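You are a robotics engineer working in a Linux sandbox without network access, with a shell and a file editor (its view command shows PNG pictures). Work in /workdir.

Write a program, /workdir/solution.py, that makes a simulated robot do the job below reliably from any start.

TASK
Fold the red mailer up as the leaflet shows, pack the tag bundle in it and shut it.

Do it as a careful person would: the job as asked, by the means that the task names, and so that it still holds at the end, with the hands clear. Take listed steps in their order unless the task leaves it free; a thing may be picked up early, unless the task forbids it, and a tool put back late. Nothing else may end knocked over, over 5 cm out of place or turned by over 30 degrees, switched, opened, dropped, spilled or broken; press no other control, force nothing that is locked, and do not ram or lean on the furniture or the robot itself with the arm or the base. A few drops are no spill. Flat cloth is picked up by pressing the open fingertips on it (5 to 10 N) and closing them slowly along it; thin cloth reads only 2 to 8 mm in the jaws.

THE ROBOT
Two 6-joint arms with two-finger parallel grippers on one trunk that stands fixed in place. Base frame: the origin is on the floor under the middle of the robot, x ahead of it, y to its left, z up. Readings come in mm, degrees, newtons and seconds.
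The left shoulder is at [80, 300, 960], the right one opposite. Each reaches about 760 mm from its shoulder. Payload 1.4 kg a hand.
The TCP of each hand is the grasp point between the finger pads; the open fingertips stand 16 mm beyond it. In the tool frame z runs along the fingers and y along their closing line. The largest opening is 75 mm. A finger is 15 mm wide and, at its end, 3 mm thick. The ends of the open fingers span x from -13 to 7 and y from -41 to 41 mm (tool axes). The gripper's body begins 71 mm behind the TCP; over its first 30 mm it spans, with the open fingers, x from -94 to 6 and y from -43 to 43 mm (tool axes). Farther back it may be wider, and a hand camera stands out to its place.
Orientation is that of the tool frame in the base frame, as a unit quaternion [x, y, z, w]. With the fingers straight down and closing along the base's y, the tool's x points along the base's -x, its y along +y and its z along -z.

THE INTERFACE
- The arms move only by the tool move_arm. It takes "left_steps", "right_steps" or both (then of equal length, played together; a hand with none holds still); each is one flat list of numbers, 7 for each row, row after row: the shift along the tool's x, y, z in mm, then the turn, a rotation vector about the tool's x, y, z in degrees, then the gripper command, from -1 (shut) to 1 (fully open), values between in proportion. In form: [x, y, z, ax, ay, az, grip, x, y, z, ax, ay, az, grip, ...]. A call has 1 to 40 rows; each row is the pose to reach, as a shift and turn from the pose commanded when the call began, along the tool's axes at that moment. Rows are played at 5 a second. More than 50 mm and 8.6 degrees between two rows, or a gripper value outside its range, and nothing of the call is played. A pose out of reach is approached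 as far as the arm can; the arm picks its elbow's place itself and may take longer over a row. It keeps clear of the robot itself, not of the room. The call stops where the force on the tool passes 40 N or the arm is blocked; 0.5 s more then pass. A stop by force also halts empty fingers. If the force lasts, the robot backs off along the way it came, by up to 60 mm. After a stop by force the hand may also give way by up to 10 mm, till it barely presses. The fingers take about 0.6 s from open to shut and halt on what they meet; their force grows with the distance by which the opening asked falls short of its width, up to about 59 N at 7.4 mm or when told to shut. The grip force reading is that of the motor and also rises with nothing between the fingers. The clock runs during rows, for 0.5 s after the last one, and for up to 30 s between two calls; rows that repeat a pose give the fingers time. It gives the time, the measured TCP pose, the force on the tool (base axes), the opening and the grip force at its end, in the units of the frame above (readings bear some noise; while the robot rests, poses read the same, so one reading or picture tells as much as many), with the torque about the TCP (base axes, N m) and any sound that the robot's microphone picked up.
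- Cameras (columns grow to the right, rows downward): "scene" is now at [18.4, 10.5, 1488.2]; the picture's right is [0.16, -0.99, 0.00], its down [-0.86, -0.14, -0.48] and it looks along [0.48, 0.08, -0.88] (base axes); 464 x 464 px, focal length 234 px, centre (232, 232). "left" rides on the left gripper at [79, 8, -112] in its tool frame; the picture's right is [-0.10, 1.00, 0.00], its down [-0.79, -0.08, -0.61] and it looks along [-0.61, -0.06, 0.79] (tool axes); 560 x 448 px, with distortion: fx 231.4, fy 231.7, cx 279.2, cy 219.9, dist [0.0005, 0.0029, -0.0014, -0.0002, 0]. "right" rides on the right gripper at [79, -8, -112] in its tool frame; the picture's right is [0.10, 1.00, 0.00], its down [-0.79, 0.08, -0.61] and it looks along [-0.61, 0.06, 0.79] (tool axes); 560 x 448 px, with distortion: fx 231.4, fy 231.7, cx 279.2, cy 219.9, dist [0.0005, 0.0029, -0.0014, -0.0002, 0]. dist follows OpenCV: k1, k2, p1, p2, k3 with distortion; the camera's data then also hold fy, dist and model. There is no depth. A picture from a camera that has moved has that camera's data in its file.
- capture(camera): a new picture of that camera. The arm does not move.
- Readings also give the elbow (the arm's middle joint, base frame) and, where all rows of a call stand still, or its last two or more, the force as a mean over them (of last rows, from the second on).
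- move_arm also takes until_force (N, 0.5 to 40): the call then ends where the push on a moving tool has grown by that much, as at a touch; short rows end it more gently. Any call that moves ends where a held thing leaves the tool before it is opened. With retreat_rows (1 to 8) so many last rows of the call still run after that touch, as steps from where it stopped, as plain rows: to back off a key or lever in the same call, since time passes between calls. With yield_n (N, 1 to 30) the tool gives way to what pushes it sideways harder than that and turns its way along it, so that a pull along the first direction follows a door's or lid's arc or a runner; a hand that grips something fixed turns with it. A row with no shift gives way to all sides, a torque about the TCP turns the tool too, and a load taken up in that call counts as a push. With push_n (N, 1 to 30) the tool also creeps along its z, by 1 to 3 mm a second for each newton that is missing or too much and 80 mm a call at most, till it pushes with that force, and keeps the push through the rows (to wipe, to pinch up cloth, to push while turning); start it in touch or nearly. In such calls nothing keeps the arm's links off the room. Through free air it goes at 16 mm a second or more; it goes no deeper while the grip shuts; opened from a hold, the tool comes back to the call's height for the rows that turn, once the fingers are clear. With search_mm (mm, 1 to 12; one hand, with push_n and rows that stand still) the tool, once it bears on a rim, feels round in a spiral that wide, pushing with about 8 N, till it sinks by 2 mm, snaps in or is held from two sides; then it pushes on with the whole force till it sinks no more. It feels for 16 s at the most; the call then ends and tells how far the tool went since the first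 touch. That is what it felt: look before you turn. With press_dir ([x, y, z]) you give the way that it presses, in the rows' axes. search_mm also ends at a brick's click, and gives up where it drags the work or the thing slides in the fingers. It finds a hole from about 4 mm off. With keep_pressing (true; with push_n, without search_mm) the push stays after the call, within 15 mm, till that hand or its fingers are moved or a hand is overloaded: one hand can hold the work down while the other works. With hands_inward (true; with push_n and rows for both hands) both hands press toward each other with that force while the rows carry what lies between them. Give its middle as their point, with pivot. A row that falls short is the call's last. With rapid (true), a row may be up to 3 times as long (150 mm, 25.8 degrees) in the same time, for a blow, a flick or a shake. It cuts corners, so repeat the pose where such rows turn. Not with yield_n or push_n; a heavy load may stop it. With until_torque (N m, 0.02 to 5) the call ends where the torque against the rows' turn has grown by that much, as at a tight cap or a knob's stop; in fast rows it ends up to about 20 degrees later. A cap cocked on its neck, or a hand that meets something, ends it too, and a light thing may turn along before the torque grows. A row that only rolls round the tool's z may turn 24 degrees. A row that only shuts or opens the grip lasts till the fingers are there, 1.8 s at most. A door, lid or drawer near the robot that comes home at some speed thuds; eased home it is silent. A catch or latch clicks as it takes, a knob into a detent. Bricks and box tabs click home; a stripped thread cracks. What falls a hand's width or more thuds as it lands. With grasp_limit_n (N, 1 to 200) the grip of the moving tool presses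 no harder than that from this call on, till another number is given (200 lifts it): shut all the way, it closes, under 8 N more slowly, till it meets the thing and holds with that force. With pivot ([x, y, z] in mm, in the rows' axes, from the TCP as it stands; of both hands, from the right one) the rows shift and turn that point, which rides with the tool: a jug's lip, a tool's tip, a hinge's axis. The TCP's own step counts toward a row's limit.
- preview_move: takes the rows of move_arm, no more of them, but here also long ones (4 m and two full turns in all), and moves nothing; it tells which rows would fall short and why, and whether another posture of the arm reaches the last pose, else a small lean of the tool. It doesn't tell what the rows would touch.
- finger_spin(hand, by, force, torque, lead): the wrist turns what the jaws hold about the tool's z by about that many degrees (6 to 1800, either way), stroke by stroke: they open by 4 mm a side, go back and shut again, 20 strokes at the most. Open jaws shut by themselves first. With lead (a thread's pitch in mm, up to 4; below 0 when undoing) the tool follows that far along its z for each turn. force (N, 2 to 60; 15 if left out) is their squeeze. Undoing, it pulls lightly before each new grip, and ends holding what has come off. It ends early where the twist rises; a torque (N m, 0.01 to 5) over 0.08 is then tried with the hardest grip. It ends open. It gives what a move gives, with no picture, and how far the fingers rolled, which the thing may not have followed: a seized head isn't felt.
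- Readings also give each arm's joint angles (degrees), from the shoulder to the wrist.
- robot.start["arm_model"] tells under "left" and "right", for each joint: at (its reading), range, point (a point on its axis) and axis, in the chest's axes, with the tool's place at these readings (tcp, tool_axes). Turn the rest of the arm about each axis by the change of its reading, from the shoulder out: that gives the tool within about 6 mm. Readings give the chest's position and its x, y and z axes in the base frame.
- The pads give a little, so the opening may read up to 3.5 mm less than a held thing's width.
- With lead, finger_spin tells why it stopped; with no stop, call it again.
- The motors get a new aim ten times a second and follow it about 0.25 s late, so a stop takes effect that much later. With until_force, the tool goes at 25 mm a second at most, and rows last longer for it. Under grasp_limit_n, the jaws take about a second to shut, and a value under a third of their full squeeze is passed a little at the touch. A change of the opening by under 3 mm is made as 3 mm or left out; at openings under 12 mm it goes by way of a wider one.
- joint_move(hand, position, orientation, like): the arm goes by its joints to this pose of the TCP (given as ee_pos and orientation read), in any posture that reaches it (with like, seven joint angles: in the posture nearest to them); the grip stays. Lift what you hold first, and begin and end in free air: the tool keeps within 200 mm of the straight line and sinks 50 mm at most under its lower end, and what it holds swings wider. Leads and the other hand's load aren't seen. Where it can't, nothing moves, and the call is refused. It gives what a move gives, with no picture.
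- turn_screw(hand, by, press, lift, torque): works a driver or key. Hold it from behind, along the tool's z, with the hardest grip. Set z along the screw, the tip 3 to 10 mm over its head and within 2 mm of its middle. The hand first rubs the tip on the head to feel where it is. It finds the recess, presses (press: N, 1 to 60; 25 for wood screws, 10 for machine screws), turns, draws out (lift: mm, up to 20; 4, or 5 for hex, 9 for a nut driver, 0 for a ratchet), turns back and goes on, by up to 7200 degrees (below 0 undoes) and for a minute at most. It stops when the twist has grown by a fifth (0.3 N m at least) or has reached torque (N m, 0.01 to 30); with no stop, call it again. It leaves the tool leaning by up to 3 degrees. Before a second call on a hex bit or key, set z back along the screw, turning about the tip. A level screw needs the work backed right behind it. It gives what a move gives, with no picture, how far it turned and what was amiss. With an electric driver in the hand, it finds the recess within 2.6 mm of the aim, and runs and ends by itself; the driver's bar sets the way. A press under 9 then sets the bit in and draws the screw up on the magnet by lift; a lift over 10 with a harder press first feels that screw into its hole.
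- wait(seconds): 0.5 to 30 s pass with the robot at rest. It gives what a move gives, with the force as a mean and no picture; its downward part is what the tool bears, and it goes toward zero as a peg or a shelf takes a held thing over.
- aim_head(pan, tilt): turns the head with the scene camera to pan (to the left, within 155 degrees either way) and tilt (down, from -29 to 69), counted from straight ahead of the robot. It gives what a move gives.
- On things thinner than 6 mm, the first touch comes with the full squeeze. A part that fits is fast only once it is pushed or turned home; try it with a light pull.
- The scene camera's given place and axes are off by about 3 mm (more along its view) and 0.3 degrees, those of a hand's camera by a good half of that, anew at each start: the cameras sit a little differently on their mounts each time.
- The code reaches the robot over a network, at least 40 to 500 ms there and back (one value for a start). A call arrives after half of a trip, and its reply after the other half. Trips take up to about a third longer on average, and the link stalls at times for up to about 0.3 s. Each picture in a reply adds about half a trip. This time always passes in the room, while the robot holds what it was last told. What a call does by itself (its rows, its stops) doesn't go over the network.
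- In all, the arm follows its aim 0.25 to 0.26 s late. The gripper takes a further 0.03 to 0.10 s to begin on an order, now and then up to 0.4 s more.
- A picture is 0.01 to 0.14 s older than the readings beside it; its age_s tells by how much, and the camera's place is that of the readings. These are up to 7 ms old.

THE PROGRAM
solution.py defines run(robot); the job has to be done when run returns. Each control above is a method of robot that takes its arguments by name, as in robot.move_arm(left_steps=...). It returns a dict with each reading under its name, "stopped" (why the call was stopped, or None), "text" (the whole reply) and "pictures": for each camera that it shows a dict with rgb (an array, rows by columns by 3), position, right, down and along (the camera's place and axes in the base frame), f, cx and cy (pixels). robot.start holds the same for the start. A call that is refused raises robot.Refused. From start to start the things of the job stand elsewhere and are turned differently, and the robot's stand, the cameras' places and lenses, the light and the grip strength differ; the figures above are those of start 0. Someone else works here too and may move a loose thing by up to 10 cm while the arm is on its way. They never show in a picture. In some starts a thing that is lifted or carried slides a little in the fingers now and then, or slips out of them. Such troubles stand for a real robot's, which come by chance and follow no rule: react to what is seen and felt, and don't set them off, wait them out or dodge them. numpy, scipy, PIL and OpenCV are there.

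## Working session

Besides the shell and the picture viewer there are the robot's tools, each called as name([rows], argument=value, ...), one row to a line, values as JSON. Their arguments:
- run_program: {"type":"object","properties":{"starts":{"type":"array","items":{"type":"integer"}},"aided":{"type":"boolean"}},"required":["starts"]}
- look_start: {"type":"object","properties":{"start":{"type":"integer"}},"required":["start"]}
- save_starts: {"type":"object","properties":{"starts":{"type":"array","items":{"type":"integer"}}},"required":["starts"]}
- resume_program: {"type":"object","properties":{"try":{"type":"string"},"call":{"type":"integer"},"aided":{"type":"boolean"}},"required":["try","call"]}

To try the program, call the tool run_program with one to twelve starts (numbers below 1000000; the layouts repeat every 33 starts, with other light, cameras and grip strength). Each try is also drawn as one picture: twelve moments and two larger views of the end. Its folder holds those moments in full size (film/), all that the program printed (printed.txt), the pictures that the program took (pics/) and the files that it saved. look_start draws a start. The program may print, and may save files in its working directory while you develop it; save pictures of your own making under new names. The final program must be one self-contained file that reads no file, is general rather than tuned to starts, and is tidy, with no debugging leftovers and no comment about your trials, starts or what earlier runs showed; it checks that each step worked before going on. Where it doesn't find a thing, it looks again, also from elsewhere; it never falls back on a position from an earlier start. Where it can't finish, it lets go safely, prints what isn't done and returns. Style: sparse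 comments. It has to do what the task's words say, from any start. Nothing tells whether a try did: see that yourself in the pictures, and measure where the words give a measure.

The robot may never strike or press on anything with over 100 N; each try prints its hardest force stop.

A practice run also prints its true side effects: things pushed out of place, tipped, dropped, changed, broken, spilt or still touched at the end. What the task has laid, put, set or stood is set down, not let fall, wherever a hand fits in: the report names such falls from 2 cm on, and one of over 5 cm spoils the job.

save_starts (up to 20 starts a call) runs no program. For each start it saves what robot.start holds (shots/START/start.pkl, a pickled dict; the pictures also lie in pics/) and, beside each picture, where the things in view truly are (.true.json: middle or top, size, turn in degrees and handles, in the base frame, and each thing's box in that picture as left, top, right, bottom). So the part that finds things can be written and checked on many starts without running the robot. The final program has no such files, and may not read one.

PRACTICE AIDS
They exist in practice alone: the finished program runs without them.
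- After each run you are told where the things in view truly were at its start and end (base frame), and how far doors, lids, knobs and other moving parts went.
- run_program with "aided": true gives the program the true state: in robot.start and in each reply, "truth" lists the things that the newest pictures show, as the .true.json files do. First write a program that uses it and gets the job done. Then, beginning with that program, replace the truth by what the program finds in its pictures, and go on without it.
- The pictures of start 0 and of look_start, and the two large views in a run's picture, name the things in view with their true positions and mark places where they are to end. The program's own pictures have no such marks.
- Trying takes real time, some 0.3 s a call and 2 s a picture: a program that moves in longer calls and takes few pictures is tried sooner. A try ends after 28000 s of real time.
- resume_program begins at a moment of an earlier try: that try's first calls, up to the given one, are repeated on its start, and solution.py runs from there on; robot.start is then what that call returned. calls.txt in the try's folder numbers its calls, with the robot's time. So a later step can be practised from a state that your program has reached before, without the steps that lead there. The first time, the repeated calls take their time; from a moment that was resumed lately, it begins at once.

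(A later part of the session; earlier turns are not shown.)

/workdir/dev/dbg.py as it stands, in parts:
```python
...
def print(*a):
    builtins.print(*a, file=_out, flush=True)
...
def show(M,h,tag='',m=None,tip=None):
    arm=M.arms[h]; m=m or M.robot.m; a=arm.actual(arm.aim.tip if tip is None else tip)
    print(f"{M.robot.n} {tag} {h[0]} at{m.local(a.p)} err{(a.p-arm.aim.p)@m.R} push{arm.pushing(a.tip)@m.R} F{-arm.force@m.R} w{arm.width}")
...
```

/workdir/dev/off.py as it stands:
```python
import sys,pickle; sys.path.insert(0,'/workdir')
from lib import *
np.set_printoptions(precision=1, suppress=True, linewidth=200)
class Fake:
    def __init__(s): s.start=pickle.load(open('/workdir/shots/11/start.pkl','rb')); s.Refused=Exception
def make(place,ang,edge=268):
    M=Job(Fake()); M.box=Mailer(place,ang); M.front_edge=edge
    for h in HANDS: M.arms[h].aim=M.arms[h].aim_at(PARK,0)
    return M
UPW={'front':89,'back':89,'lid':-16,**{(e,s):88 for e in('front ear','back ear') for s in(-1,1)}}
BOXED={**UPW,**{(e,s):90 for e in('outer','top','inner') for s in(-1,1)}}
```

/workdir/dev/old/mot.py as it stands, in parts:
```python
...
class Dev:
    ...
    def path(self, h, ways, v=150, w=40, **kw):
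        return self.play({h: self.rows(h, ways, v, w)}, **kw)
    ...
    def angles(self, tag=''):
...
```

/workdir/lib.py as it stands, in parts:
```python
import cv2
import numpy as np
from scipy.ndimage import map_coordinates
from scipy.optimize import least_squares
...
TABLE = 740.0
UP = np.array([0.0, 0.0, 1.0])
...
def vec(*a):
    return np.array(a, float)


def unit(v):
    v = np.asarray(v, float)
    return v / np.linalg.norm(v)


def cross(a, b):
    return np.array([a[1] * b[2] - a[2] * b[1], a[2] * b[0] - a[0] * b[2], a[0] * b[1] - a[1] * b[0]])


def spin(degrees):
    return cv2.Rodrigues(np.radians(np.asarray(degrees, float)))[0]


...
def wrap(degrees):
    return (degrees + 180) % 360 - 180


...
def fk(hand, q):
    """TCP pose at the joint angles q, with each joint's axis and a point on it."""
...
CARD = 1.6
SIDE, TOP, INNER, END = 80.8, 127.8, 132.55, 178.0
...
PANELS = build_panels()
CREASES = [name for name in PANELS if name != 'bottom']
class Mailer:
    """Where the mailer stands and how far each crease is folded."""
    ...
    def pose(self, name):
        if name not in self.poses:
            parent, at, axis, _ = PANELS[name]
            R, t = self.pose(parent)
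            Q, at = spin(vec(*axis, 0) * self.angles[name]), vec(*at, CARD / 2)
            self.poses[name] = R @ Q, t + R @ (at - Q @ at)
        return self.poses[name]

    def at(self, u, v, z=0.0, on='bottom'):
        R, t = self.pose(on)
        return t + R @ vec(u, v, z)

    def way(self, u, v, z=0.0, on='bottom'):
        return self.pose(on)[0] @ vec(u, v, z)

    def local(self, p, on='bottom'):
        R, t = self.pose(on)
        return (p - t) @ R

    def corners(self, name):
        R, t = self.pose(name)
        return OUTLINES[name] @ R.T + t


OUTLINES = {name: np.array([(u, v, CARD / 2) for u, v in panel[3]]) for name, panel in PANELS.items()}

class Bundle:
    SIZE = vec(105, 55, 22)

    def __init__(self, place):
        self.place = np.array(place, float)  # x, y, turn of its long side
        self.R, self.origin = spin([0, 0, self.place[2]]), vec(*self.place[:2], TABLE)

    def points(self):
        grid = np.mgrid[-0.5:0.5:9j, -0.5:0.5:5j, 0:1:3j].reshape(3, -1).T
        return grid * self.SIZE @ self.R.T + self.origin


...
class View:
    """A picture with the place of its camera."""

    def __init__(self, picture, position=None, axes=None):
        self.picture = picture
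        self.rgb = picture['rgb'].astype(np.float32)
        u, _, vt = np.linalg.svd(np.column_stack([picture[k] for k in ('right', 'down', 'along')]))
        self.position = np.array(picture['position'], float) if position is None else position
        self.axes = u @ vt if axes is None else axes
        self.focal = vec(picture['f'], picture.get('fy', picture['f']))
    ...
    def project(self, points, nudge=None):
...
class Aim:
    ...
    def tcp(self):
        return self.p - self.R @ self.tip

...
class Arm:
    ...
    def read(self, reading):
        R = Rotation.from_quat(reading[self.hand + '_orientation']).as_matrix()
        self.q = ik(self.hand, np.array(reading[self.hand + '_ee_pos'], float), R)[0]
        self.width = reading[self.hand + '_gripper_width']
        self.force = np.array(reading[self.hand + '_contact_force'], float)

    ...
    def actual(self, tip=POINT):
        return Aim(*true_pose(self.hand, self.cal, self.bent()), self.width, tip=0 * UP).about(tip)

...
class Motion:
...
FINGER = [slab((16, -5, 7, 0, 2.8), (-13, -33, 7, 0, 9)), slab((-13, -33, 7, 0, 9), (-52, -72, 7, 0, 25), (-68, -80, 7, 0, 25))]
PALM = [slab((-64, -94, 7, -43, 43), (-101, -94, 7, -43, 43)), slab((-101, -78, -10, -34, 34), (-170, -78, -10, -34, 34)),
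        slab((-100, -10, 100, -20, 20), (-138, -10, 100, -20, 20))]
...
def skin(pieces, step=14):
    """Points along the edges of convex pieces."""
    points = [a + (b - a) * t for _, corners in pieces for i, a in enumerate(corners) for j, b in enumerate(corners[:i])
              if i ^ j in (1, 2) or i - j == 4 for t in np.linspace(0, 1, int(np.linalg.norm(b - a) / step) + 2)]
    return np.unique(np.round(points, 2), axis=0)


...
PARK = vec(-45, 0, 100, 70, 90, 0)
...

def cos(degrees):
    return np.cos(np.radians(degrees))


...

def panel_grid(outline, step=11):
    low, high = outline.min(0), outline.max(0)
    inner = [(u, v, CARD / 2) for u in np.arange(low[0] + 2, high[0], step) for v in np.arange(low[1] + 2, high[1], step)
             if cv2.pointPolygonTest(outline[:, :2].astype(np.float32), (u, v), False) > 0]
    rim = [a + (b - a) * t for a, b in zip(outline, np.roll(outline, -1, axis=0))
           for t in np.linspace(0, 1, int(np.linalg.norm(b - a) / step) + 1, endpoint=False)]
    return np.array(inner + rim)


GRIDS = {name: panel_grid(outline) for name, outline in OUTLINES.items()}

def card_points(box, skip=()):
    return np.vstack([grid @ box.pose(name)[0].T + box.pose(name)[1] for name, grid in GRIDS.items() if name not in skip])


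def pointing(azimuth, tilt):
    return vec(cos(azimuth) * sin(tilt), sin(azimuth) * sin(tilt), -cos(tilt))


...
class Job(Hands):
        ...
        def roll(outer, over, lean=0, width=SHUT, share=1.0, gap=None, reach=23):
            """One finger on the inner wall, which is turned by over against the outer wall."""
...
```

View /workdir/v/a.png

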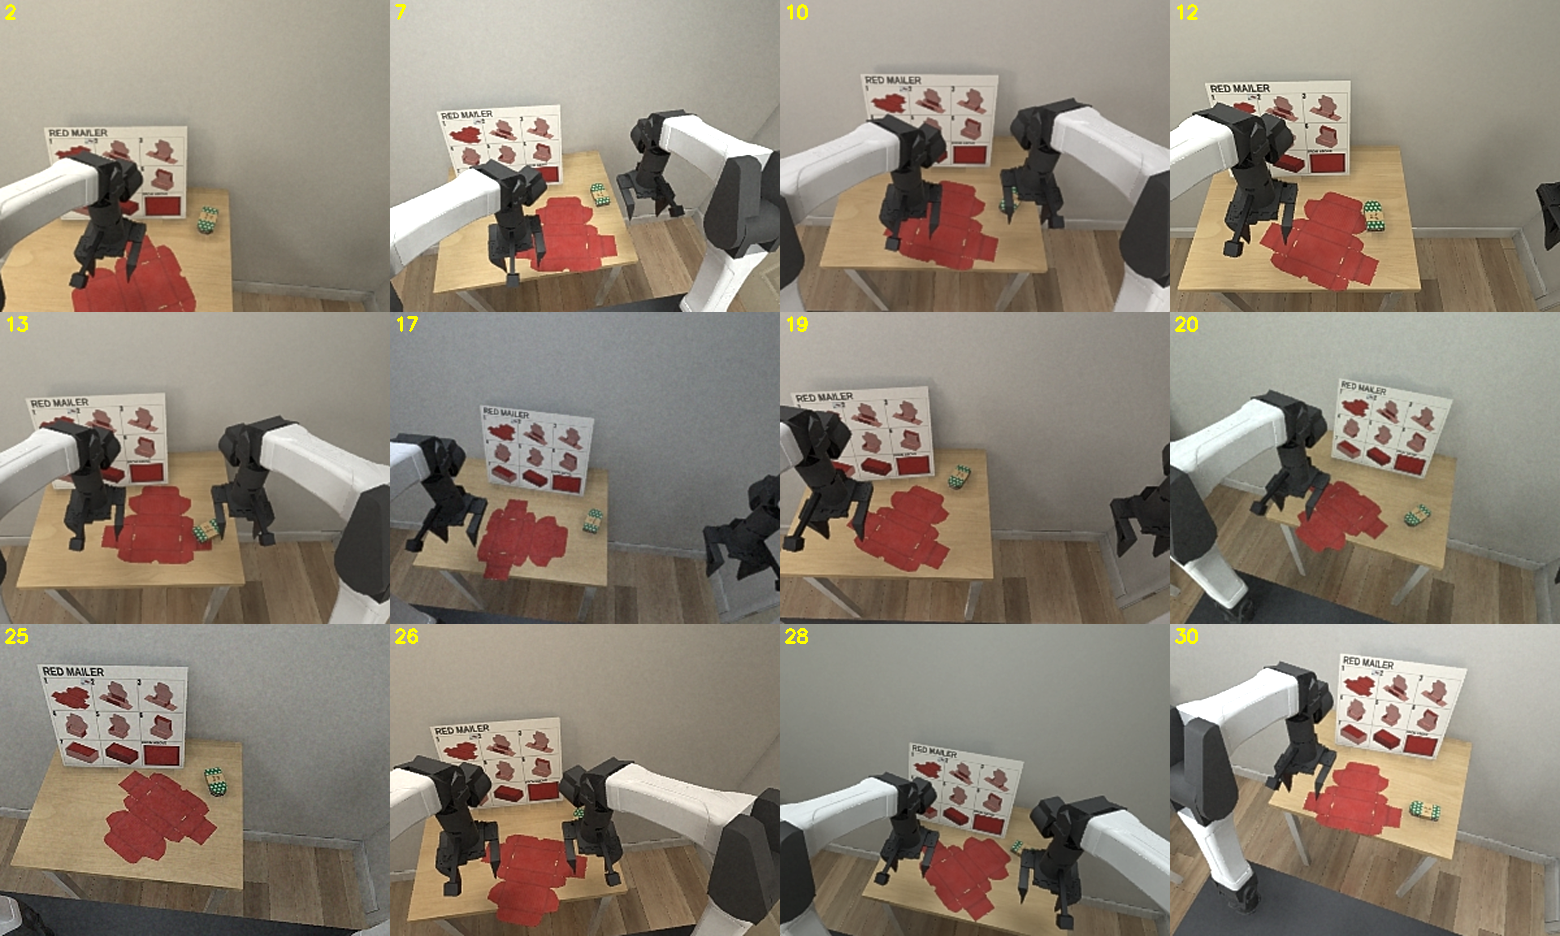

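```bash
cd /workdir && python3 sheet.py 058 '0*g' -c 2 -s 1.2; python3 - <<'E'
import pickle,numpy as np
for i in range(0,33,4):
    st=pickle.load(open(f'/workdir/shots/{i}/start.pkl','rb')); print(i,st['left_ee_pos'],st['right_ee_pos'],st['head pan, tilt'],np.round(st['pictures']['scene']['position']),round(st['pictures']['scene']['f']),round(st['pictures']['left']['f']))
E
cat > /tmp/t.py <<'E'
exec(open('/workdir/dev/off.py').read())
print(fk('left',PARK)[0],fk('left',PARK)[3])
E
python3 /tmp/t.py
```

```text
0 [302.8, 301.4, 975.0] [301.2, -389.5, 972.0] [9.2, 61.2] [  18.   10. 1488.] 234 231
4 [346.3, 189.0, 952.2] [271.7, -448.3, 952.2] [-11.3, 67.1] [  11.  -11. 1482.] 186 231
8 [320.4, 229.0, 952.3] [358.1, -477.6, 949.9] [14.6, 59.3] [  19.   17. 1490.] 174 231
12 [296.9, 155.0, 985.2] [269.9, -445.6, 1013.9] [0.1, 58.6] [  22.    0. 1491.] 213 231
16 [323.8, 224.9, 1004.9] [360.3, -474.9, 950.0] [-13.0, 68.8] [   8.  -12. 1480.] 198 231
20 [313.4, 242.0, 1005.1] [363.8, -470.0, 952.2] [18.3, 60.0] [  17.   21. 1490.] 181 231
24 [358.1, 166.5, 951.8] [316.1, -535.6, 951.9] [0.2, 68.8] [  10.    0. 1480.] 187 231
28 [331.7, 213.5, 952.2] [309.6, -124.6, 977.1] [13.6, 52.3] [  27.   18. 1499.] 186 231
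32 [353.0, 232.6, 952.4] [278.0, -435.4, 992.8] [-12.3, 56.5] [  23.  -15. 1494.] 174 231
[251.  491.  996.3] [[  60.   300.   960. ]
 [  74.1  314.1  960. ]
 [  74.1  314.1 1224. ]
 [ 252.1  492.1 1240.6]
 [ 261.2  501.2 1167.7]
 [ 261.2  501.2 1167.7]]
```

View /workdir/v/a.png

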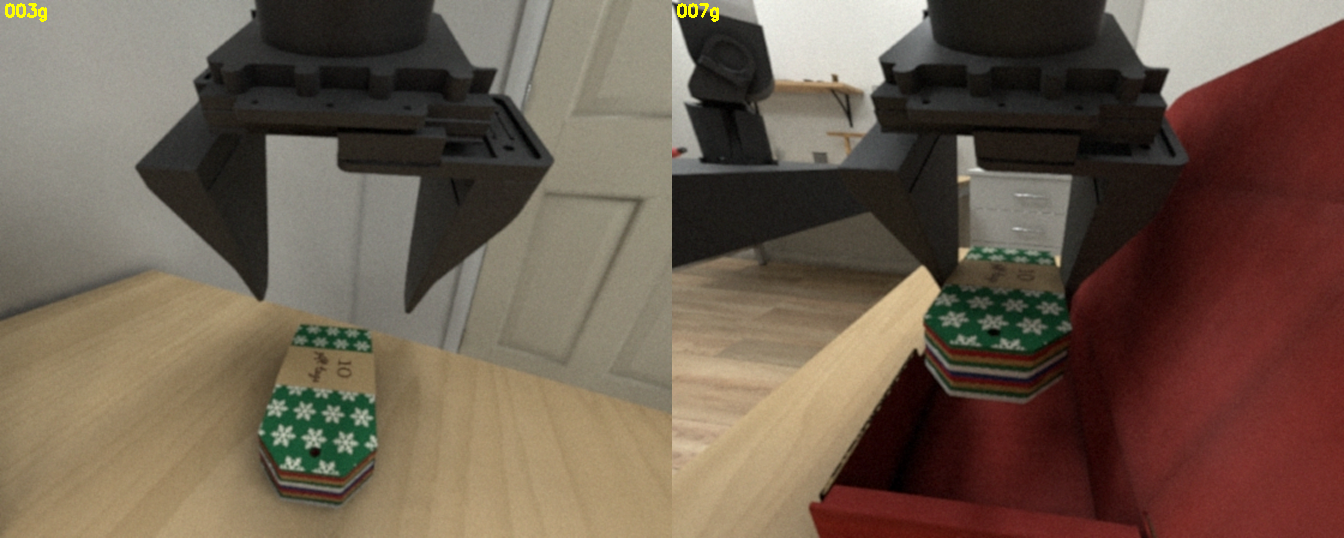

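```bash
cd /workdir && python3 - <<'E'
import sys,pickle,glob,json; sys.path.insert(0,'/workdir')
from lib import *
ms=set()
for i in range(33):
    st=pickle.load(open(f'shots/{i}/start.pkl','rb'))
    for c,p in st['pictures'].items(): ms.add((c,tuple(sorted(k for k in p if k!='rgb')),p.get('model'),p['rgb'].shape))
for m in ms: print(m)
f=sorted(glob.glob('runs/058*/0*g.pkl'))[0]; pic,d=pickle.load(open(f,'rb')); v=View(pic,d['position'],d['axes'])
print(open('runs/058_start11/out.txt').read()[:600])
xs=np.arange(440,640,0.4);ys=np.arange(-280,-80,0.4)
X,Y=np.meshgrid(xs,ys,indexing='ij'); px=np.nan_to_num(v.project(np.stack([X,Y,X*0+762],-1)),nan=-9).astype(np.float32)
im=cv2.remap(v.rgb,px[...,0],px[...,1],cv2.INTER_LINEAR)
g=(im[...,1]>1.3*im[...,0]+5)
r=cv2.minAreaRect(np.argwhere(cv2.morphologyEx(g.astype(np.uint8),cv2.MORPH_OPEN,np.ones((5,5)))>0)[:,::-1].astype(np.float32)); print(r)
M=cv2.getRotationMatrix2D(r[0],r[2],1); M[:,2]+=np.array([250,250])-r[0]
o=cv2.warpAffine(im,M,(500,500))[:,:,::-1]*1.4
for k in range(0,500,25): o[k,::4]=0; o[::4,k]=0
cv2.imwrite('v/a.png',o)
E
```

```text
('right', ('age_s', 'along', 'cx', 'cy', 'dist', 'down', 'f', 'fy', 'model', 'position', 'right'), 'radial', (448, 560, 3))
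('left', ('age_s', 'along', 'cx', 'cy', 'dist', 'down', 'f', 'fy', 'model', 'position', 'right'), 'radial', (448, 560, 3))
('scene', ('age_s', 'along', 'cx', 'cy', 'down', 'f', 'position', 'right'), None, (464, 464, 3))
      [413.9 103.4 -87.9]  
     over [413.7 103.5 -88.1]  front=90 back=89 lid=-14 tuck=1
5 grasped r at[289.7 135.1   3.3] err[-0.2 -0.9 -1.7] push[ 0.5 -1.   0.2] F[ 3.3 -9.  -1.5] w54.4
6 carried r at[-3.5 -3.5 67.4] err[ 0.4 -1.7  0.8] push[-0.5  0.1 -1.8] F[ 1.8 -2.   0.9] w54.4
     over [413.7 103.5 -88.1]  front=90 back=89 lid=-14 tuck=1
      [413.9 104.6 -87.9]  
{'name': 'tag bundle', 'centre': [414.0, 102.0, 753.0], 'size': [105.0, 55.0, 22.0], 'yaw': -87.0, 'tilt': 0, 'foot_top_z': [742.0, 764.0]}
STATE 11
pin [ 4.6  1.7 -8.7] [ 55.1 605.6 596.3 480.8 108.6 212.1  99.   15.  154.
((256.42578125, 296.78668212890625), (132.9276580810547, 255.13734436035156), 70.82099914550781)[ WARN:0@0.822] global loadsave.cpp:1063 imwrite_ Unsupported depth image for selected encoder is fallbacked to CV_8U.
```

View /workdir/v/a.png

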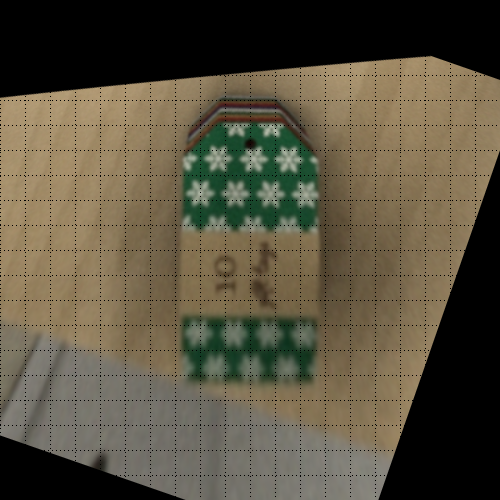

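```bash
cd /workdir && cp dev/c_view.py dev/old/c_view_old.py && cp dev/d_arm.py dev/old/d_arm_old.py && cp dev/dbg.py dev/old/dbg_old.py && cat > dev/c_view.py <<'E'


# ---------------------------------------------------------------- pictures

class View:
    """A picture with the place of its camera."""

    def __init__(self, picture):
        self.rgb = picture['rgb'].astype(np.float32)
        u, _, vt = np.linalg.svd(np.column_stack([picture[k] for k in ('right', 'down', 'along')]))
        self.position, self.axes = np.array(picture['position'], float), u @ vt
        self.focal = vec(picture['f'], picture.get('fy', picture['f']))
        self.centre = vec(picture['cx'], picture['cy'])
        self.dist = picture.get('dist', np.zeros(5))
        self.smooth = cv2.GaussianBlur(self.rgb, (0, 0), 0.5)
        self.red = reddish(self.smooth)
        self.hidden = np.zeros(self.red.shape, np.uint8)
        self.doubt = 1.0, 0.15  # of its place, in mm and degrees

    def nudged(self, by):
        view = copy.copy(self)
        view.position, view.axes = self.position + by[:3], spin(by[3:6]) @ self.axes
        return view

    def project(self, points):
        c = (points - self.position) @ self.axes
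        z = np.where(c[..., 2] > 15, c[..., 2], np.nan)
        x, y = c[..., 0] / z, c[..., 1] / z
        k1, k2, p1, p2, k3 = self.dist
        r2 = np.minimum(x * x + y * y, 4)
        k = 1 + r2 * (k1 + r2 * (k2 + r2 * k3))
        xy = np.stack([x * k + 2 * p1 * x * y + p2 * (r2 + 2 * x * x), y * k + p1 * (r2 + 2 * y * y) + 2 * p2 * x * y], -1)
        return xy * self.focal + self.centre

    def shows(self, px, margin=4):
        h, w = self.red.shape
        px = np.nan_to_num(px)
        inside = (px[..., 0] > margin) & (px[..., 0] < w - margin) & (px[..., 1] > margin) & (px[..., 1] < h - margin)
        return inside & (self.hidden[px[..., 1].clip(0, h - 1).astype(int), px[..., 0].clip(0, w - 1).astype(int)] == 0)

    def paint(self, pieces):
        """The pixels that convex pieces cover, each given by points."""
        mask = np.zeros(self.red.shape, np.uint8)
        for px in map(self.project, pieces):
            px = px[np.isfinite(px[:, 0])]
            if len(px) > 2:
                cv2.fillConvexPoly(mask, cv2.convexHull(np.round(px * 8).astype(np.int32)), 1, shift=3)
        return mask

    def from_above(self, image, xs, ys, z=TABLE):
        """An image laid out on a level plane: rows along x, columns along y."""
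        x, y = np.meshgrid(xs, ys, indexing='ij')
        px = np.nan_to_num(self.project(np.stack([x, y, np.full(x.shape, z)], -1)), nan=-9).astype(np.float32)
        return cv2.remap(image.astype(np.float32), px[..., 0], px[..., 1], cv2.INTER_LINEAR)

    def votes(self, mask):
        return (2.0 * mask - 1) * (self.hidden == 0)


def reddish(rgb):
    return (rgb[..., 0] > 1.8 * rgb[..., 1] + 4) & (rgb[..., 2] > 0.6 * rgb[..., 1] - 6)


def flat_labels():
    """Which panel each spot of the flat blank belongs to, four spots a millimetre."""
    labels = np.full((1920, 1920), 255, np.uint8)
    for k, outline in enumerate(OUTLINES.values()):
        cv2.fillPoly(labels, [np.round((outline[:, 1::-1] + 240) * 4).astype(np.int32)], k)
    return labels


def edge_points(step=3.5):
    """Points along each panel's outline: panel, point, outward normal."""
    rows = []
    for k, outline in enumerate(OUTLINES.values()):
        for a, b in zip(outline, np.roll(outline, -1, axis=0)):
            count = int(np.linalg.norm(b - a) / step)
            rows += [[k, *a + (b - a) * (i + 0.5) / count, *unit(cross(b - a, UP))] for i in range(count)]
    rows = np.array([row for row in rows if abs(row[1]) < END - 1 or abs(row[2]) > 12])
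    return rows[:, 0].astype(int), rows[:, 1:4], rows[:, 4:]


def carries(crease, name):
    return name is not None and (name == crease or carries(crease, PANELS[name][0]))


LABELS = flat_labels()
EDGE_PANEL, EDGE_POINT, EDGE_NORMAL = edge_points()
CARRIES = np.array([[carries(crease, name) for crease in CREASES] for name in PANELS])


def covered(mailer, eye, points):
    """Whether the rays from an eye through the points meet card."""
    met = np.zeros(len(points), bool)
    for k, name in enumerate(PANELS):
        start = mailer.local(eye, name)
        ray = mailer.local(points, name) - start
        far = (CARD / 2 - start[2]) / np.where(ray[:, 2] == 0, 1e-9, ray[:, 2])
        spot = np.round((start[:2] + far[:, None] * ray[:, :2] + 240) * 4).clip(0, 1919).astype(int)
        met |= (far > 0) & (LABELS[spot[:, 0], spot[:, 1]] == k)
    return met


def outline(view, mailer):
    """The mailer's outline as a camera would see it: panels, points, pixels and outward directions in the picture."""
    R, t = (np.array(x)[EDGE_PANEL] for x in zip(*map(mailer.pose, PANELS)))
    P, N, Z = np.einsum('nij,nj->ni', R, EDGE_POINT) + t, np.einsum('nij,nj->ni', R, EDGE_NORMAL), R[:, :, 2]
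    along, ray = np.cross(Z, N), P - view.position
    out = np.cross(along, ray)
    out *= (np.sign((out * N).sum(1)) / np.linalg.norm(out, axis=1))[:, None]
    pixel = np.linalg.norm(ray, axis=1, keepdims=True) / view.focal[0]
    free = ~covered(mailer, view.position, P + 0.6 * out) & ~covered(mailer, view.position, P + 3 * pixel * out)
    P = P + out * CARD / 2 * np.abs((Z * out).sum(1, keepdims=True))
    px = view.project(P)
    n = (view.project(P + along) - px)[:, ::-1] * (1, -1)
    n *= (np.sign((n * (view.project(P + out) - px)).sum(1)) / np.linalg.norm(n, axis=1))[:, None]
    ok = free & np.isfinite(n[:, 0]) & view.shows(px - 3 * n) & view.shows(px + 3 * n)
    return EDGE_PANEL[ok], P[ok], px[ok], n[ok]


def edge_offsets(view, px, n, reach):
    """How far out from each pixel the nearest border of the red lies; NaN where there is none."""
    line = (px[:, None] + np.arange(-reach - 4, reach + 4.1, 0.5)[:, None] * n[:, None]).astype(np.float32)
    rgb = cv2.remap(view.smooth, line[..., 0], line[..., 1], cv2.INTER_LINEAR)
    red, green = reddish(rgb), rgb[..., 1]
    step = green[:, 4:] - green[:, :-4]
    a, b, c = step[:, 5:-7], step[:, 6:-6], step[:, 7:-5]
    found = (b >= a) & (b > c) & (b > 9) & (red[:, :-16] | red[:, 4:-12]) & ~red[:, 16:] & view.shows(line[:, 12:-4])
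    found &= b > 0.6 * maximum_filter1d(step, 13, axis=1)[:, 6:-6]
    offsets = np.arange(-reach, reach + 0.1, 0.5) + 0.25 * (a - c) / np.minimum(a - 2 * b + c, -1e-3)
    offsets = np.where(found, offsets, np.nan)
    return offsets[np.arange(len(px)), np.nan_to_num(np.abs(offsets), nan=999).argmin(1)]


def slopes(view, mailer, panel, P, n):
    """How outline pixels move with the mailer's place and creases, and with the camera's place and the red's spread."""
    g = np.column_stack([((view.project(P + 0.1 * e) - view.project(P)) * n).sum(1) * 10 for e in np.eye(3)])

    def turning(axis, at):
        return np.radians((g * np.cross(axis, P - at)).sum(1))
    creases = [turning(mailer.way(*axis, 0, parent), mailer.at(*at, CARD / 2, parent)) for parent, at, axis, _ in map(PANELS.get, CREASES)]
    return (np.column_stack([g[:, :2], turning(UP, mailer.origin), np.array(creases).T * CARRIES[panel]]),
            np.column_stack([-g, *[-turning(e, view.position) for e in np.eye(3)], np.ones(len(P))]))


class Fit:
    """The mailer and the cameras, moved from a guess till the outlines match the pictures."""

    def __init__(self, views, guess, doubt, reaches=(24, 24, 16, 16, 10, 6, 4, 3, 2)):
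        size = len(doubt)
        prior = np.diag(1 / np.concatenate([doubt] + [[*np.repeat(view.doubt, 3), 0.3] for view in views]) ** 2)
        x, self.mailer, self.views = np.zeros(len(prior)), guess, list(views)
        for reach in reaches:
            H, pull, misses = prior.copy(), -prior @ x, []
            for k, view in enumerate(self.views):
                panel, P, px, n = outline(view, self.mailer)
                if len(P) < 3:
                    continue
                span = max(min(reach, int(reach * 1.6 * view.focal[0] / np.linalg.norm(P.mean(0) - view.position))), 2)
                miss = edge_offsets(view, px, n, span) - x[size + 7 * k + 6]
                ok = np.isfinite(miss)
                J = np.zeros((ok.sum(), len(x)))
                J[:, :size], J[:, size + 7 * k:size + 7 * k + 7] = slopes(view, self.mailer, panel[ok], P[ok], n[ok])
                scale = max(span / 4, 0.6)
                weight = 1 / (scale ** 2 + miss[ok] ** 2)
                H += J.T * weight @ J
                pull += J.T * weight @ miss[ok]
                misses += list(miss)
            x += np.linalg.solve(H, pull)
            self.mailer = Mailer(guess.place + x[:3], {name: guess.angles[name] + d for name, d in zip(CREASES, x[3:size])})
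            self.views = [view.nudged(x[size + 7 * k:]) for k, view in enumerate(views)]
        self.spread = np.linalg.inv(H)
        self.matched = int((np.abs(misses) < 1.2).sum())
        self.share = self.matched / max(len(misses), 1)

    def cover(self):
        """The red area, in square millimetres, that the fitted mailer explains, less the other area that it claims."""
        pieces = [card_points(self.mailer, only=[name]) for name in PANELS]
        return sum((view.paint(pieces) * view.votes(view.red)).sum() * np.sum((self.mailer.origin - view.position) ** 2) / view.focal.prod()
                   for view in self.views)


def doubts(place=(8, 8, 5), angle=3, loose=()):
    return np.r_[place, [15 if name in loose else angle for name in CREASES]]


def best_match(image, stamp, turns):
    """Row, column and turn at which a stamp covers most of an image's votes, with that sum."""
    best = -np.inf, None
    for turn in turns:
        score = cv2.filter2D(image, -1, stamp(turn), borderType=cv2.BORDER_CONSTANT)
        best = max(best, (score.max(), (*np.unravel_index(score.argmax(), score.shape), turn)), key=lambda x: x[0])
    return best


def stamp_of(pieces, step, radius, rim=0):
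    size = int(radius / step)
    stamp = np.zeros((2 * size + 1, 2 * size + 1), np.uint8)
    for piece in pieces:
        cv2.fillConvexPoly(stamp, cv2.convexHull(np.round((piece[:, 1::-1] / step + size) * 8).astype(np.int32)), 1, shift=3)
    around = cv2.dilate(stamp, np.ones((3, 3), np.uint8), iterations=int(rim / step)) - stamp
    return stamp.astype(np.float32) - around


def search_mailer(view, mailer, step=4):
    """The place anywhere on the table that suits a mailer, folded as this one, best."""
    xs, ys = np.arange(0, 1000, step), np.arange(-550, 750, step)

    def stamp(turn):
        turned = Mailer((*mailer.place[:2], turn), mailer.angles)
        rays = [turned.corners(name) - view.position for name in PANELS]
        return stamp_of([view.position + ray * (TABLE - view.position[2]) / ray[:, 2:] - turned.origin for ray in rays], step, 300)
    i, j, turn = best_match(view.from_above(view.votes(view.red), xs, ys), stamp, range(-180, 180, 5))[1]
    return Mailer((xs[i], ys[j], turn), mailer.angles)


GREEN_PATCHES = [np.array([(a, b, 0) for a, b in corners], float) for corners in (
    ((8, -27), (39, -27), (52, -14), (52, 14), (39, 27), (8, 27)), ((-52, -27), (-27, -27), (-27, 27), (-52, 27)))]


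def search_bundle(view, near=None):
    """The bundle by the two green patches on its top, anywhere or near a place; None if it doesn't show."""
    r, g, b = np.moveaxis(view.smooth, -1, 0)
    green = (g > 1.2 * r + 3) & (g > b) & (view.hidden == 0)
    xs, ys = np.arange(150, 1000, 3), np.arange(-550, 650, 3)
    if near is not None:
        xs, ys = near[0] + np.arange(-190, 190, 3), near[1] + np.arange(-190, 190, 3)
    turns = range(-180, 180, 6)
    for step in (3, 1):
        top = view.from_above(green, xs, ys, TABLE + Bundle.SIZE[2])
        size = 2 * int(7 / step) + 1
        top = cv2.morphologyEx(top, cv2.MORPH_CLOSE, cv2.getStructuringElement(cv2.MORPH_ELLIPSE, (size, size)))
        score, (i, j, turn) = best_match(top, lambda t: stamp_of([p @ spin([0, 0, t]).T for p in GREEN_PATCHES], step, 72, 6), turns)
        place = xs[i], ys[j], turn
        xs, ys = place[0] + np.arange(-90, 90), place[1] + np.arange(-90, 90)
        turns = [turn + flip + d for flip in (0, 180) for d in np.arange(-9, 10, 1.5)]
    return Bundle(place, score / 3600) if score > 1100 else None
E
python3 - <<'E'
s=open('/workdir/dev/a_kin.py').read()
s=s.replace("import cv2\n","import copy\n\nimport cv2\n").replace("import map_coordinates","import maximum_filter1d")
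open('/workdir/dev/a_kin.py','w').write(s)
f=open('/workdir/dev/f_hands.py').read()
i=f.index('def cos(degrees)'); j=f.index('def pointing(')
mid=f[i:j]; f=f[:i]+f[j:]
k=mid.index('def panel_grid')
trig,grid=mid[:k],mid[k:]
s=open('/workdir/dev/a_kin.py').read().replace('def unit(v):',trig+'def unit(v):'); open('/workdir/dev/a_kin.py','w').write(s)
grid=grid.replace('''def card_points(box, skip=()):
    return np.vstack([grid @ box.pose(name)[0].T + box.pose(name)[1] for name, grid in GRIDS.items() if name not in skip])''','''def card_points(box, skip=(), only=PANELS):
    return np.vstack([GRIDS[name] @ box.pose(name)[0].T + box.pose(name)[1] for name in only if name not in skip])''')
b=open('/workdir/dev/b_model.py').read().replace('class Bundle:',grid+'class Bundle:')
b=b.replace('''    def __init__(self, place):
        self.place = np.array(place, float)  # x, y, turn of its long side
''','''    def __init__(self, place, match=1.0):
        self.place, self.match = np.array(place, float), match  # x, y, turn of its long side
''')
open('/workdir/dev/b_model.py','w').write(b); open('/workdir/dev/f_hands.py','w').write(f)
e=open('/workdir/dev/e_room.py').read()
e+='''

def arm_pieces(hand, q, aim):
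    """The arm and its hand as convex pieces, a little too large, for masking them in pictures."""
    ball = np.array([unit(v) for v in np.mgrid[-1:2, -1:2, -1:2].reshape(3, -1).T if v.any()])
    points = fk(hand, q)[3]
    links = [np.vstack([a + (b - a) * t + ball * 52 for t in (0, 0.5, 1)]) for a, b in zip(points[1:4], points[2:5])]
    fingers = [(skin([piece]) + (0, aim.width / 2, 0)) * (1, side, 1) for piece in FINGER for side in (1, -1)]
    return links, [piece @ aim.R.T + aim.tcp() for piece in fingers + [skin([piece]) for piece in PALM]]
'''
open('/workdir/dev/e_room.py','w').write(e)
E
cat dev/[a-m]_*.py > lib.py
cat > dev/t_flat.py <<'E'
import sys,pickle,time,json; sys.path.insert(0,'/workdir')
from lib import *
np.set_printoptions(precision=1, suppress=True, linewidth=200)
L=pickle.load(open('/workdir/dev/layouts.pk','rb'))
class Fake:
    def __init__(s,i): s.start=pickle.load(open(f'/workdir/shots/{i}/start.pkl','rb')); s.Refused=Exception
for i in range(33):
    R=Fake(i); M=Motion(R); v=View(R.start['pictures']['scene'])
    for h,a in M.arms.items():
        l,p=arm_pieces(h,a.q,a.actual()); v.hidden|=cv2.dilate(v.paint(l+p),np.ones((5,5),np.uint8))
    t=time.time(); m=search_mailer(v,Mailer((450,100,0))); t1=time.time(); f=Fit([v],m,doubts(angle=0.1)); t2=time.time(); b=search_bundle(v); t3=time.time()
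    d=f.mailer.place-L[i]['m']; d[2]=wrap(d[2]); e=b and b.place-L[i]['b']
    if b: e[2]=wrap(e[2])
    print(i,d,f.matched,round(f.share,2),int(f.cover()),'|',e,b and round(b.match,2),np.array([t1-t,t2-t1,t3-t2]))
E
python3 dev/t_flat.py
```

```text
0 [ 2.2  0.6 -0.2] 316 0.99 62117 | [5. 0. 0.] 0.71 [0.3 0.  0.4]
1 [2.6 5.2 0.2] 237 0.96 43020 | [4. 6. 0.] 0.76 [0.3 0.  0.4]
2 [-1.8  0.6  0. ] 215 0.96 53250 | None None [0.3 0.  0.4]
3 [-2.8  5.  -0.4] 256 0.98 52770 | [-8.  5. -3.] 0.48 [0.3 0.  0.4]
4 [ 0.3 -0.1 -0.5] 275 0.95 58904 | [-4.  1. -1.] 0.57 [0.3 0.  0.4]
5 [ 7.5 -3.  -0.2] 249 0.98 42779 | [ 8. -1. -3.] 0.36 [0.3 0.  0.4]
6 [-4.2  5.6  0. ] 191 0.98 37285 | None None [0.3 0.  0.4]
7 [ 0.9 -2.   0.3] 186 0.89 41165 | [ 0.  -1.  -8.5] 0.31 [0.3 0.  0.4]
8 [ 3.4  4.9 -0.1] 241 0.98 49835 | None None [0.3 0.  0.4]
9 [-0.2 -0.4 -0.3] 270 0.96 56521 | [-2.  -2.  -2.5] 0.44 [0.3 0.  0.4]
10 [-1.7 -3.5  0.2] 191 0.98 35942 | None None [0.3 0.  0.4]
11 [ 1.   6.5 -0.4] 212 0.97 47232 | [1. 7. 2.] 0.67 [0.3 0.  0.4]
12 [-2.2  0.4  0.3] 244 0.92 54398 | [0. 0. 1.] 0.58 [0.3 0.  0.4]
13 [-1.5 -0.9  0.2] 227 0.89 43440 | None None [0.3 0.  0.4]
14 [-2.9 10.7  0.6] 197 0.99 38374 | [-3.  8.  2.] 0.35 [0.3 0.  0.4]
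15 [-0.6  6.3 -0.3] 200 0.98 39757 | [-1.  5.  1.] 0.54 [0.3 0.  0.4]
16 [-0.6  5.2  0.2] 273 0.99 64888 | [0.  6.  1.5] 0.61 [0.3 0.  0.4]
17 [-5.3  9.9 -0. ] 247 0.92 53716 | [-8.  11.   3.5] 0.36 [0.3 0.  0.4]
18 [ 4.8  2.2 -0.1] 209 0.96 36760 | [ 2.  2. -8.] 0.33 [0.3 0.  0.4]
19 [-0.1  2.8  0.4] 252 0.99 50449 | None None [0.3 0.  0.4]
20 [-1.3  8.2 -0.6] 206 0.85 45472 | [-7.   5.  -2.5] 0.42 [0.3 0.  0.4]
21 [0.7 6.7 0.4] 293 0.99 59176 | [-3.  6. -1.] 0.55 [0.3 0.  0.4]
22 [-3.5  7.5 -0.2] 173 0.97 24825 | None None [0.3 0.  0.4]
23 [-3.6  2.1  0.1] 217 0.92 42811 | [-5.  3. -1.] 0.43 [0.3 0.  0.4]
24 [1.4 3.8 0.6] 269 0.92 60511 | None None [0.3 0.  0.4]
25 [-4.7  4.5  0. ] 317 0.98 60811 | [-13.    5.    1.5] 0.67 [0.3 0.  0.4]
26 [1.9 3.6 0.4] 131 0.71 59300 | None None [0.3 0.  0.4]
27 [-3.3  1.8 -0.3] 268 0.99 58837 | None None [0.3 0.  0.4]
28 [ 1.6  0.2 -0.2] 243 0.99 49921 | None None [0.3 0.  0.4]
29 [ 4.4 -0.4  0.2] 320 0.99 62039 | [ 5. -2.  0.] 0.72 [0.3 0.  0.4]
30 [-3.4  1.4 -0.1] 241 0.9 48903 | [-5.  2.  0.] 0.45 [0.3 0.  0.4]
31 [5.  6.1 0.3] 211 0.99 45784 | [ 8.  8. -1.] 0.48 [0.3 0.  0.4]
32 [-1.   5.6  0.3] 268 0.99 60841 | [ 0.   4.  -2.5] 0.47 [0.3 0.  0.4]
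```

```bash
cd /workdir && cat > /tmp/t.py <<'E'
exec(open('/workdir/dev/t_flat.py').read().split('for i in range')[0])
ims=[]
for i in (2,6,8,13,19,22,24,27,17,5,14,18):
    R=Fake(i); M=Motion(R); v=View(R.start['pictures']['scene'])
    for h,a in M.arms.items():
        l,p=arm_pieces(h,a.q,a.actual()); v.hidden|=cv2.dilate(v.paint(l+p),np.ones((5,5),np.uint8))
    c=v.project(vec(*L[i]['b'][:2],762)).astype(int); s=np.s_[c[1]-20:c[1]+20,c[0]-20:c[0]+20]
    r,g,b=np.moveaxis(v.smooth,-1,0); q=np.clip((g/(r+1)-0.9)/0.5,0,1)*255
    im=v.rgb[s][...,::-1].copy(); im[v.hidden[s]>0]*=(1,0.6,1)
    ims.append(cv2.resize(np.vstack([im,np.dstack([q[s]]*3)]),None,fx=4,fy=4,interpolation=cv2.INTER_NEAREST))
cv2.imwrite('v/a.png',np.vstack([np.hstack(ims[:6]),np.hstack(ims[6:])]).astype(np.uint8))
E
python3 /tmp/t.py
```

```text
(no output)
```

View /workdir/v/a.png

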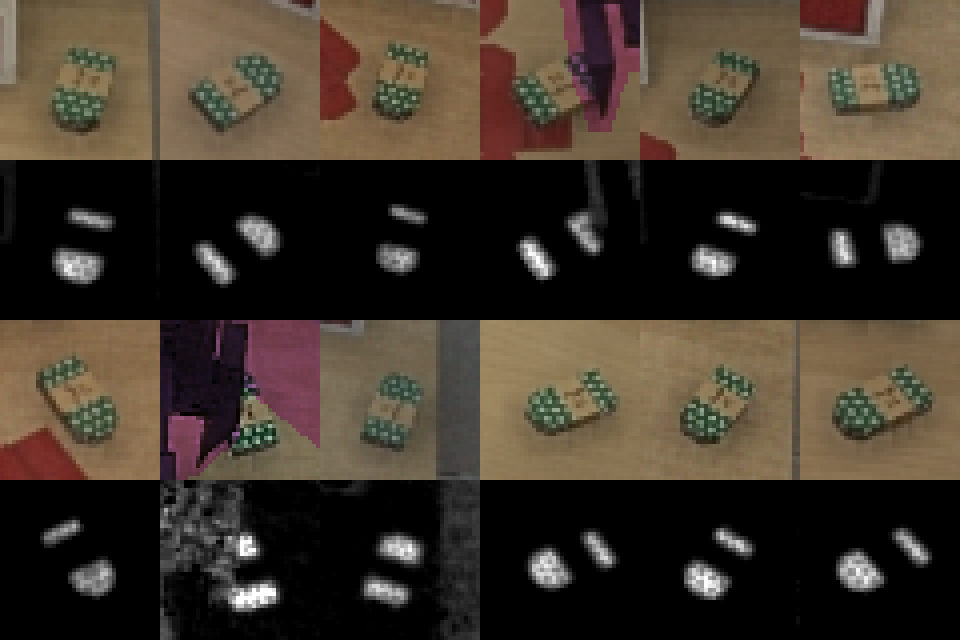

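```bash
cd /workdir && python3 - <<'E'
s=open('dev/c_view.py').read()
s=s.replace('''    green = (g > 1.2 * r + 3) & (g > b) & (view.hidden == 0)
''','''    green = np.clip((g / (r + 2) - 0.94) * 6, 0, 1) * np.clip((g / (b + 2) - 1.03) * 10, 0, 1) * (view.hidden == 0)
''').replace("step, 72, 6), turns)","step, 72, 9), turns)")
open('dev/c_view.py','w').write(s)
E
cat dev/[a-m]_*.py > lib.py; python3 dev/t_flat.py | cut -d'|' -f2 | cut -c1-28 | paste - - -
```

```text
 [5. 0. 0.] 0.87 [0.3 0.  0.	 [5.  5.  1.5] 0.63 [0.3 0. 	 [-5.   0.   1.5] 0.71 [0.3 
 [-7.  5.  0.] 0.8 [0.3 0.  	 [-4.   1.   0.5] 0.81 [0.3 	 [ 8. -4.  0.] 0.77 [0.3 0. 
 [-3.  5.  0.] 0.71 [0.3 0. 	 [1.  0.  0.5] 0.73 [0.3 0. 	 [4.  5.  0.5] 0.58 [0.3 0. 
 [-3. -2. -1.] 0.79 [0.3 0. 	 None None [0.3 0.  0.4]	 [1.  7.  0.5] 0.85 [0.3 0. 
 [ 0.   1.  -0.5] 0.83 [0.3 	 [   2.   11. -163.] 0.32 [0	 [-3.  8.  2.] 0.75 [0.3 0. 
 [-1.   5.  -0.5] 0.83 [0.3 	 [0. 5. 0.] 0.84 [0.3 0.  0.	 [-8.  11.   0.5] 0.74 [0.3 
 [4. 2. 1.] 0.73 [0.3 0.  0.	 [-1.  3.  1.] 0.73 [0.3 0. 	 [-6.   7.   0.5] 0.78 [0.3 
 [-3.   7.   0.5] 0.81 [0.3 	 [ 0.   7.  -0.5] 0.75 [0.3 	 [-6.  3. -1.] 0.78 [0.3 0. 
 [ 5.   4.  -0.5] 0.61 [0.3 	 [-13.    6.   -1.5] 0.83 [0	 None None [0.3 0.  0.4]
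 [-17.   -7.  172.5] 0.41 [0	 [22.  61.  23.5] 0.33 [0.3 	 [ 5. -1.  0.] 0.86 [0.3 0. 
 [-5.   2.   1.5] 0.81 [0.3 	 [8.  7.  0.5] 0.78 [0.3 0. 	 [-1.   6.   0.5] 0.8 [0.3 0
```

```bash
cd /workdir && cat >> dev/c_view.py <<'E'


def search_table(view, on):
    """The table's front, right and left edge, and the front right corner of the leaflet; on is a spot on the table."""
    xs, ys = np.arange(120, 1000, 2), np.arange(-600, 900, 2)
    r, g, b, red, hidden = (view.from_above(x, xs, ys) for x in (*np.moveaxis(view.smooth, -1, 0), view.red, view.hidden))
    known = cv2.erode(((red + hidden < 0.1) & (r > 0)).astype(np.uint8), np.ones((9, 9), np.uint8)) > 0
    tint = (r - b) / (r + 5)
    wood = np.log(r + g + 10) + 2 * tint

    def steps(axis, band):
        step = np.clip(np.roll(wood, -2, axis) - np.roll(wood, 2, axis), -0.3, 0.3) * known
        return step.compress(band, 1 - axis).sum(1 - axis) / (known.compress(band, 1 - axis).sum(1 - axis) + 10)
    across = steps(1, np.abs(xs - on[0] - 40) < 110)
    right, left = ys[(across * (ys < on[1] - 40)).argmax()], ys[(across * (ys > on[1] + 40)).argmin()]
    between = (ys > right + 20) & (ys < left - 20)
    front = xs[(steps(0, between) * (xs < on[0] - 10)).argmax()]
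    bare = np.median(tint[np.outer((xs > front + 20) & (xs < front + 300), between) & known])
    pale = (tint < bare - 0.15) & known & np.outer((xs > front + 250) & (xs < front + 520), between)
    pale = cv2.morphologyEx(pale.astype(np.uint8), cv2.MORPH_OPEN, np.ones((3, 3), np.uint8))
    count, labels, stats, _ = cv2.connectedComponentsWithStats(cv2.dilate(pale, np.ones((5, 5), np.uint8)))
    if count < 2:
        return front, right, left, vec(front + 370, right)
    i, j = np.nonzero(pale * np.isin(labels, 1 + np.flatnonzero(stats[1:, cv2.CC_STAT_AREA] > 0.25 * stats[1:, cv2.CC_STAT_AREA].max())))
    return front, right, left, vec(xs[i.min()], ys[j.min()])
E
cat dev/[a-m]_*.py > lib.py; cat > /tmp/t.py <<'E'
exec(open('/workdir/dev/t_flat.py').read().split('for i in range')[0])
ims=[]; T={}
for i in range(33):
    R=Fake(i); M=Motion(R); v=View(R.start['pictures']['scene'])
    for h,a in M.arms.items():
        l,p=arm_pieces(h,a.q,a.actual()); v.hidden|=cv2.dilate(v.paint(l+p),np.ones((5,5),np.uint8))
    m=Fit([v],search_mailer(v,Mailer((450,100,0))),doubts(angle=0.1)).mailer; d=m.place-L[i]['m']
    f,r,l,leaf=search_table(v,m.at(0,40)); T[i]=(f-d[0],r-d[1],l-d[1],leaf-d[:2]); print(i,round(f-d[0]),round(r-d[1]),l-r,leaf-(f,r),end=' | ' if i%3<2 else '\n')
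    if i in (0,17,20,25,26,30):
        xs, ys = np.arange(120, 1000, 2), np.arange(-400, 700, 2)
        im=v.from_above(v.rgb,xs,ys)[...,::-1].copy()*1.3; c=lambda x,y:(int((y+400)/2),int((x-120)/2))
        for y in (r,l): cv2.line(im,c(f,y),c(f+100,y),(255,0,0),1)
        cv2.line(im,c(f,r),c(f,r+100),(255,0,0),1); cv2.circle(im,c(*leaf),4,(0,255,0),-1); ims.append(im[::-1,::-1])
cv2.imwrite('v/a.png',np.vstack([np.hstack(ims[:3]),np.hstack(ims[3:])]).clip(0,255).astype(np.uint8)); pickle.dump(T,open('dev/tables.pk','wb'))
E
python3 /tmp/t.py
```

```text
0 194 -171 780 [258.  40.] | 1 189 -171 494 [364. 114.] | 2 184 -123 942 [462.  58.]
3 191 -221 678 [296.  48.] | 4 188 -270 678 [408. 184.] | 5 188 -123 528 [324. 110.]
6 124 -174 -432 [370.   0.] | 7 187 -316 1006 [400. 852.] | 8 187 -271 430 [338. 148.]
9 190 -272 794 [252.  76.] | 10 184 -270 1170 [252. 968.] | 11 195 -606 1394 [252.  22.]
12 192 -220 678 [272.  88.] | 13 192 -215 1056 [282.  96.] | 14 319 -225 1108 [332.  66.]
15 193 -222 682 [252. 136.] | 16 193 -169 684 [274.  22.] | 17 185 -118 424 [346.  22.]
18 193 -220 678 [428.  68.] | 19 184 -119 362 [500.  98.] | 20 185 -218 568 [378.  76.]
21 193 -221 684 [376.  68.] | 22 124 -123 -484 [370.   0.] | 23 184 -168 442 [466.  78.]
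24 195 -272 690 [266.  90.] | 25 191 -605 1108 [252.  22.] | 26 192 -348 758 [370.   0.]
27 189 -220 680 [416. 344.] | 28 192 -70 968 [442.  32.] | 29 186 -174 510 [284.  66.]
30 187 -221 476 [370.  74.] | 31 193 -172 598 [342.  58.] | 32 189 -220 682 [498. 130.]
numpy/_core/fromnumeric.py:3860: RuntimeWarning: Mean of empty slice.
  return _methods._mean(a, axis=axis, dtype=dtype,
numpy/_core/_methods.py:144: RuntimeWarning: invalid value encountered in divide
  ret = ret.dtype.type(ret / rcount)
```

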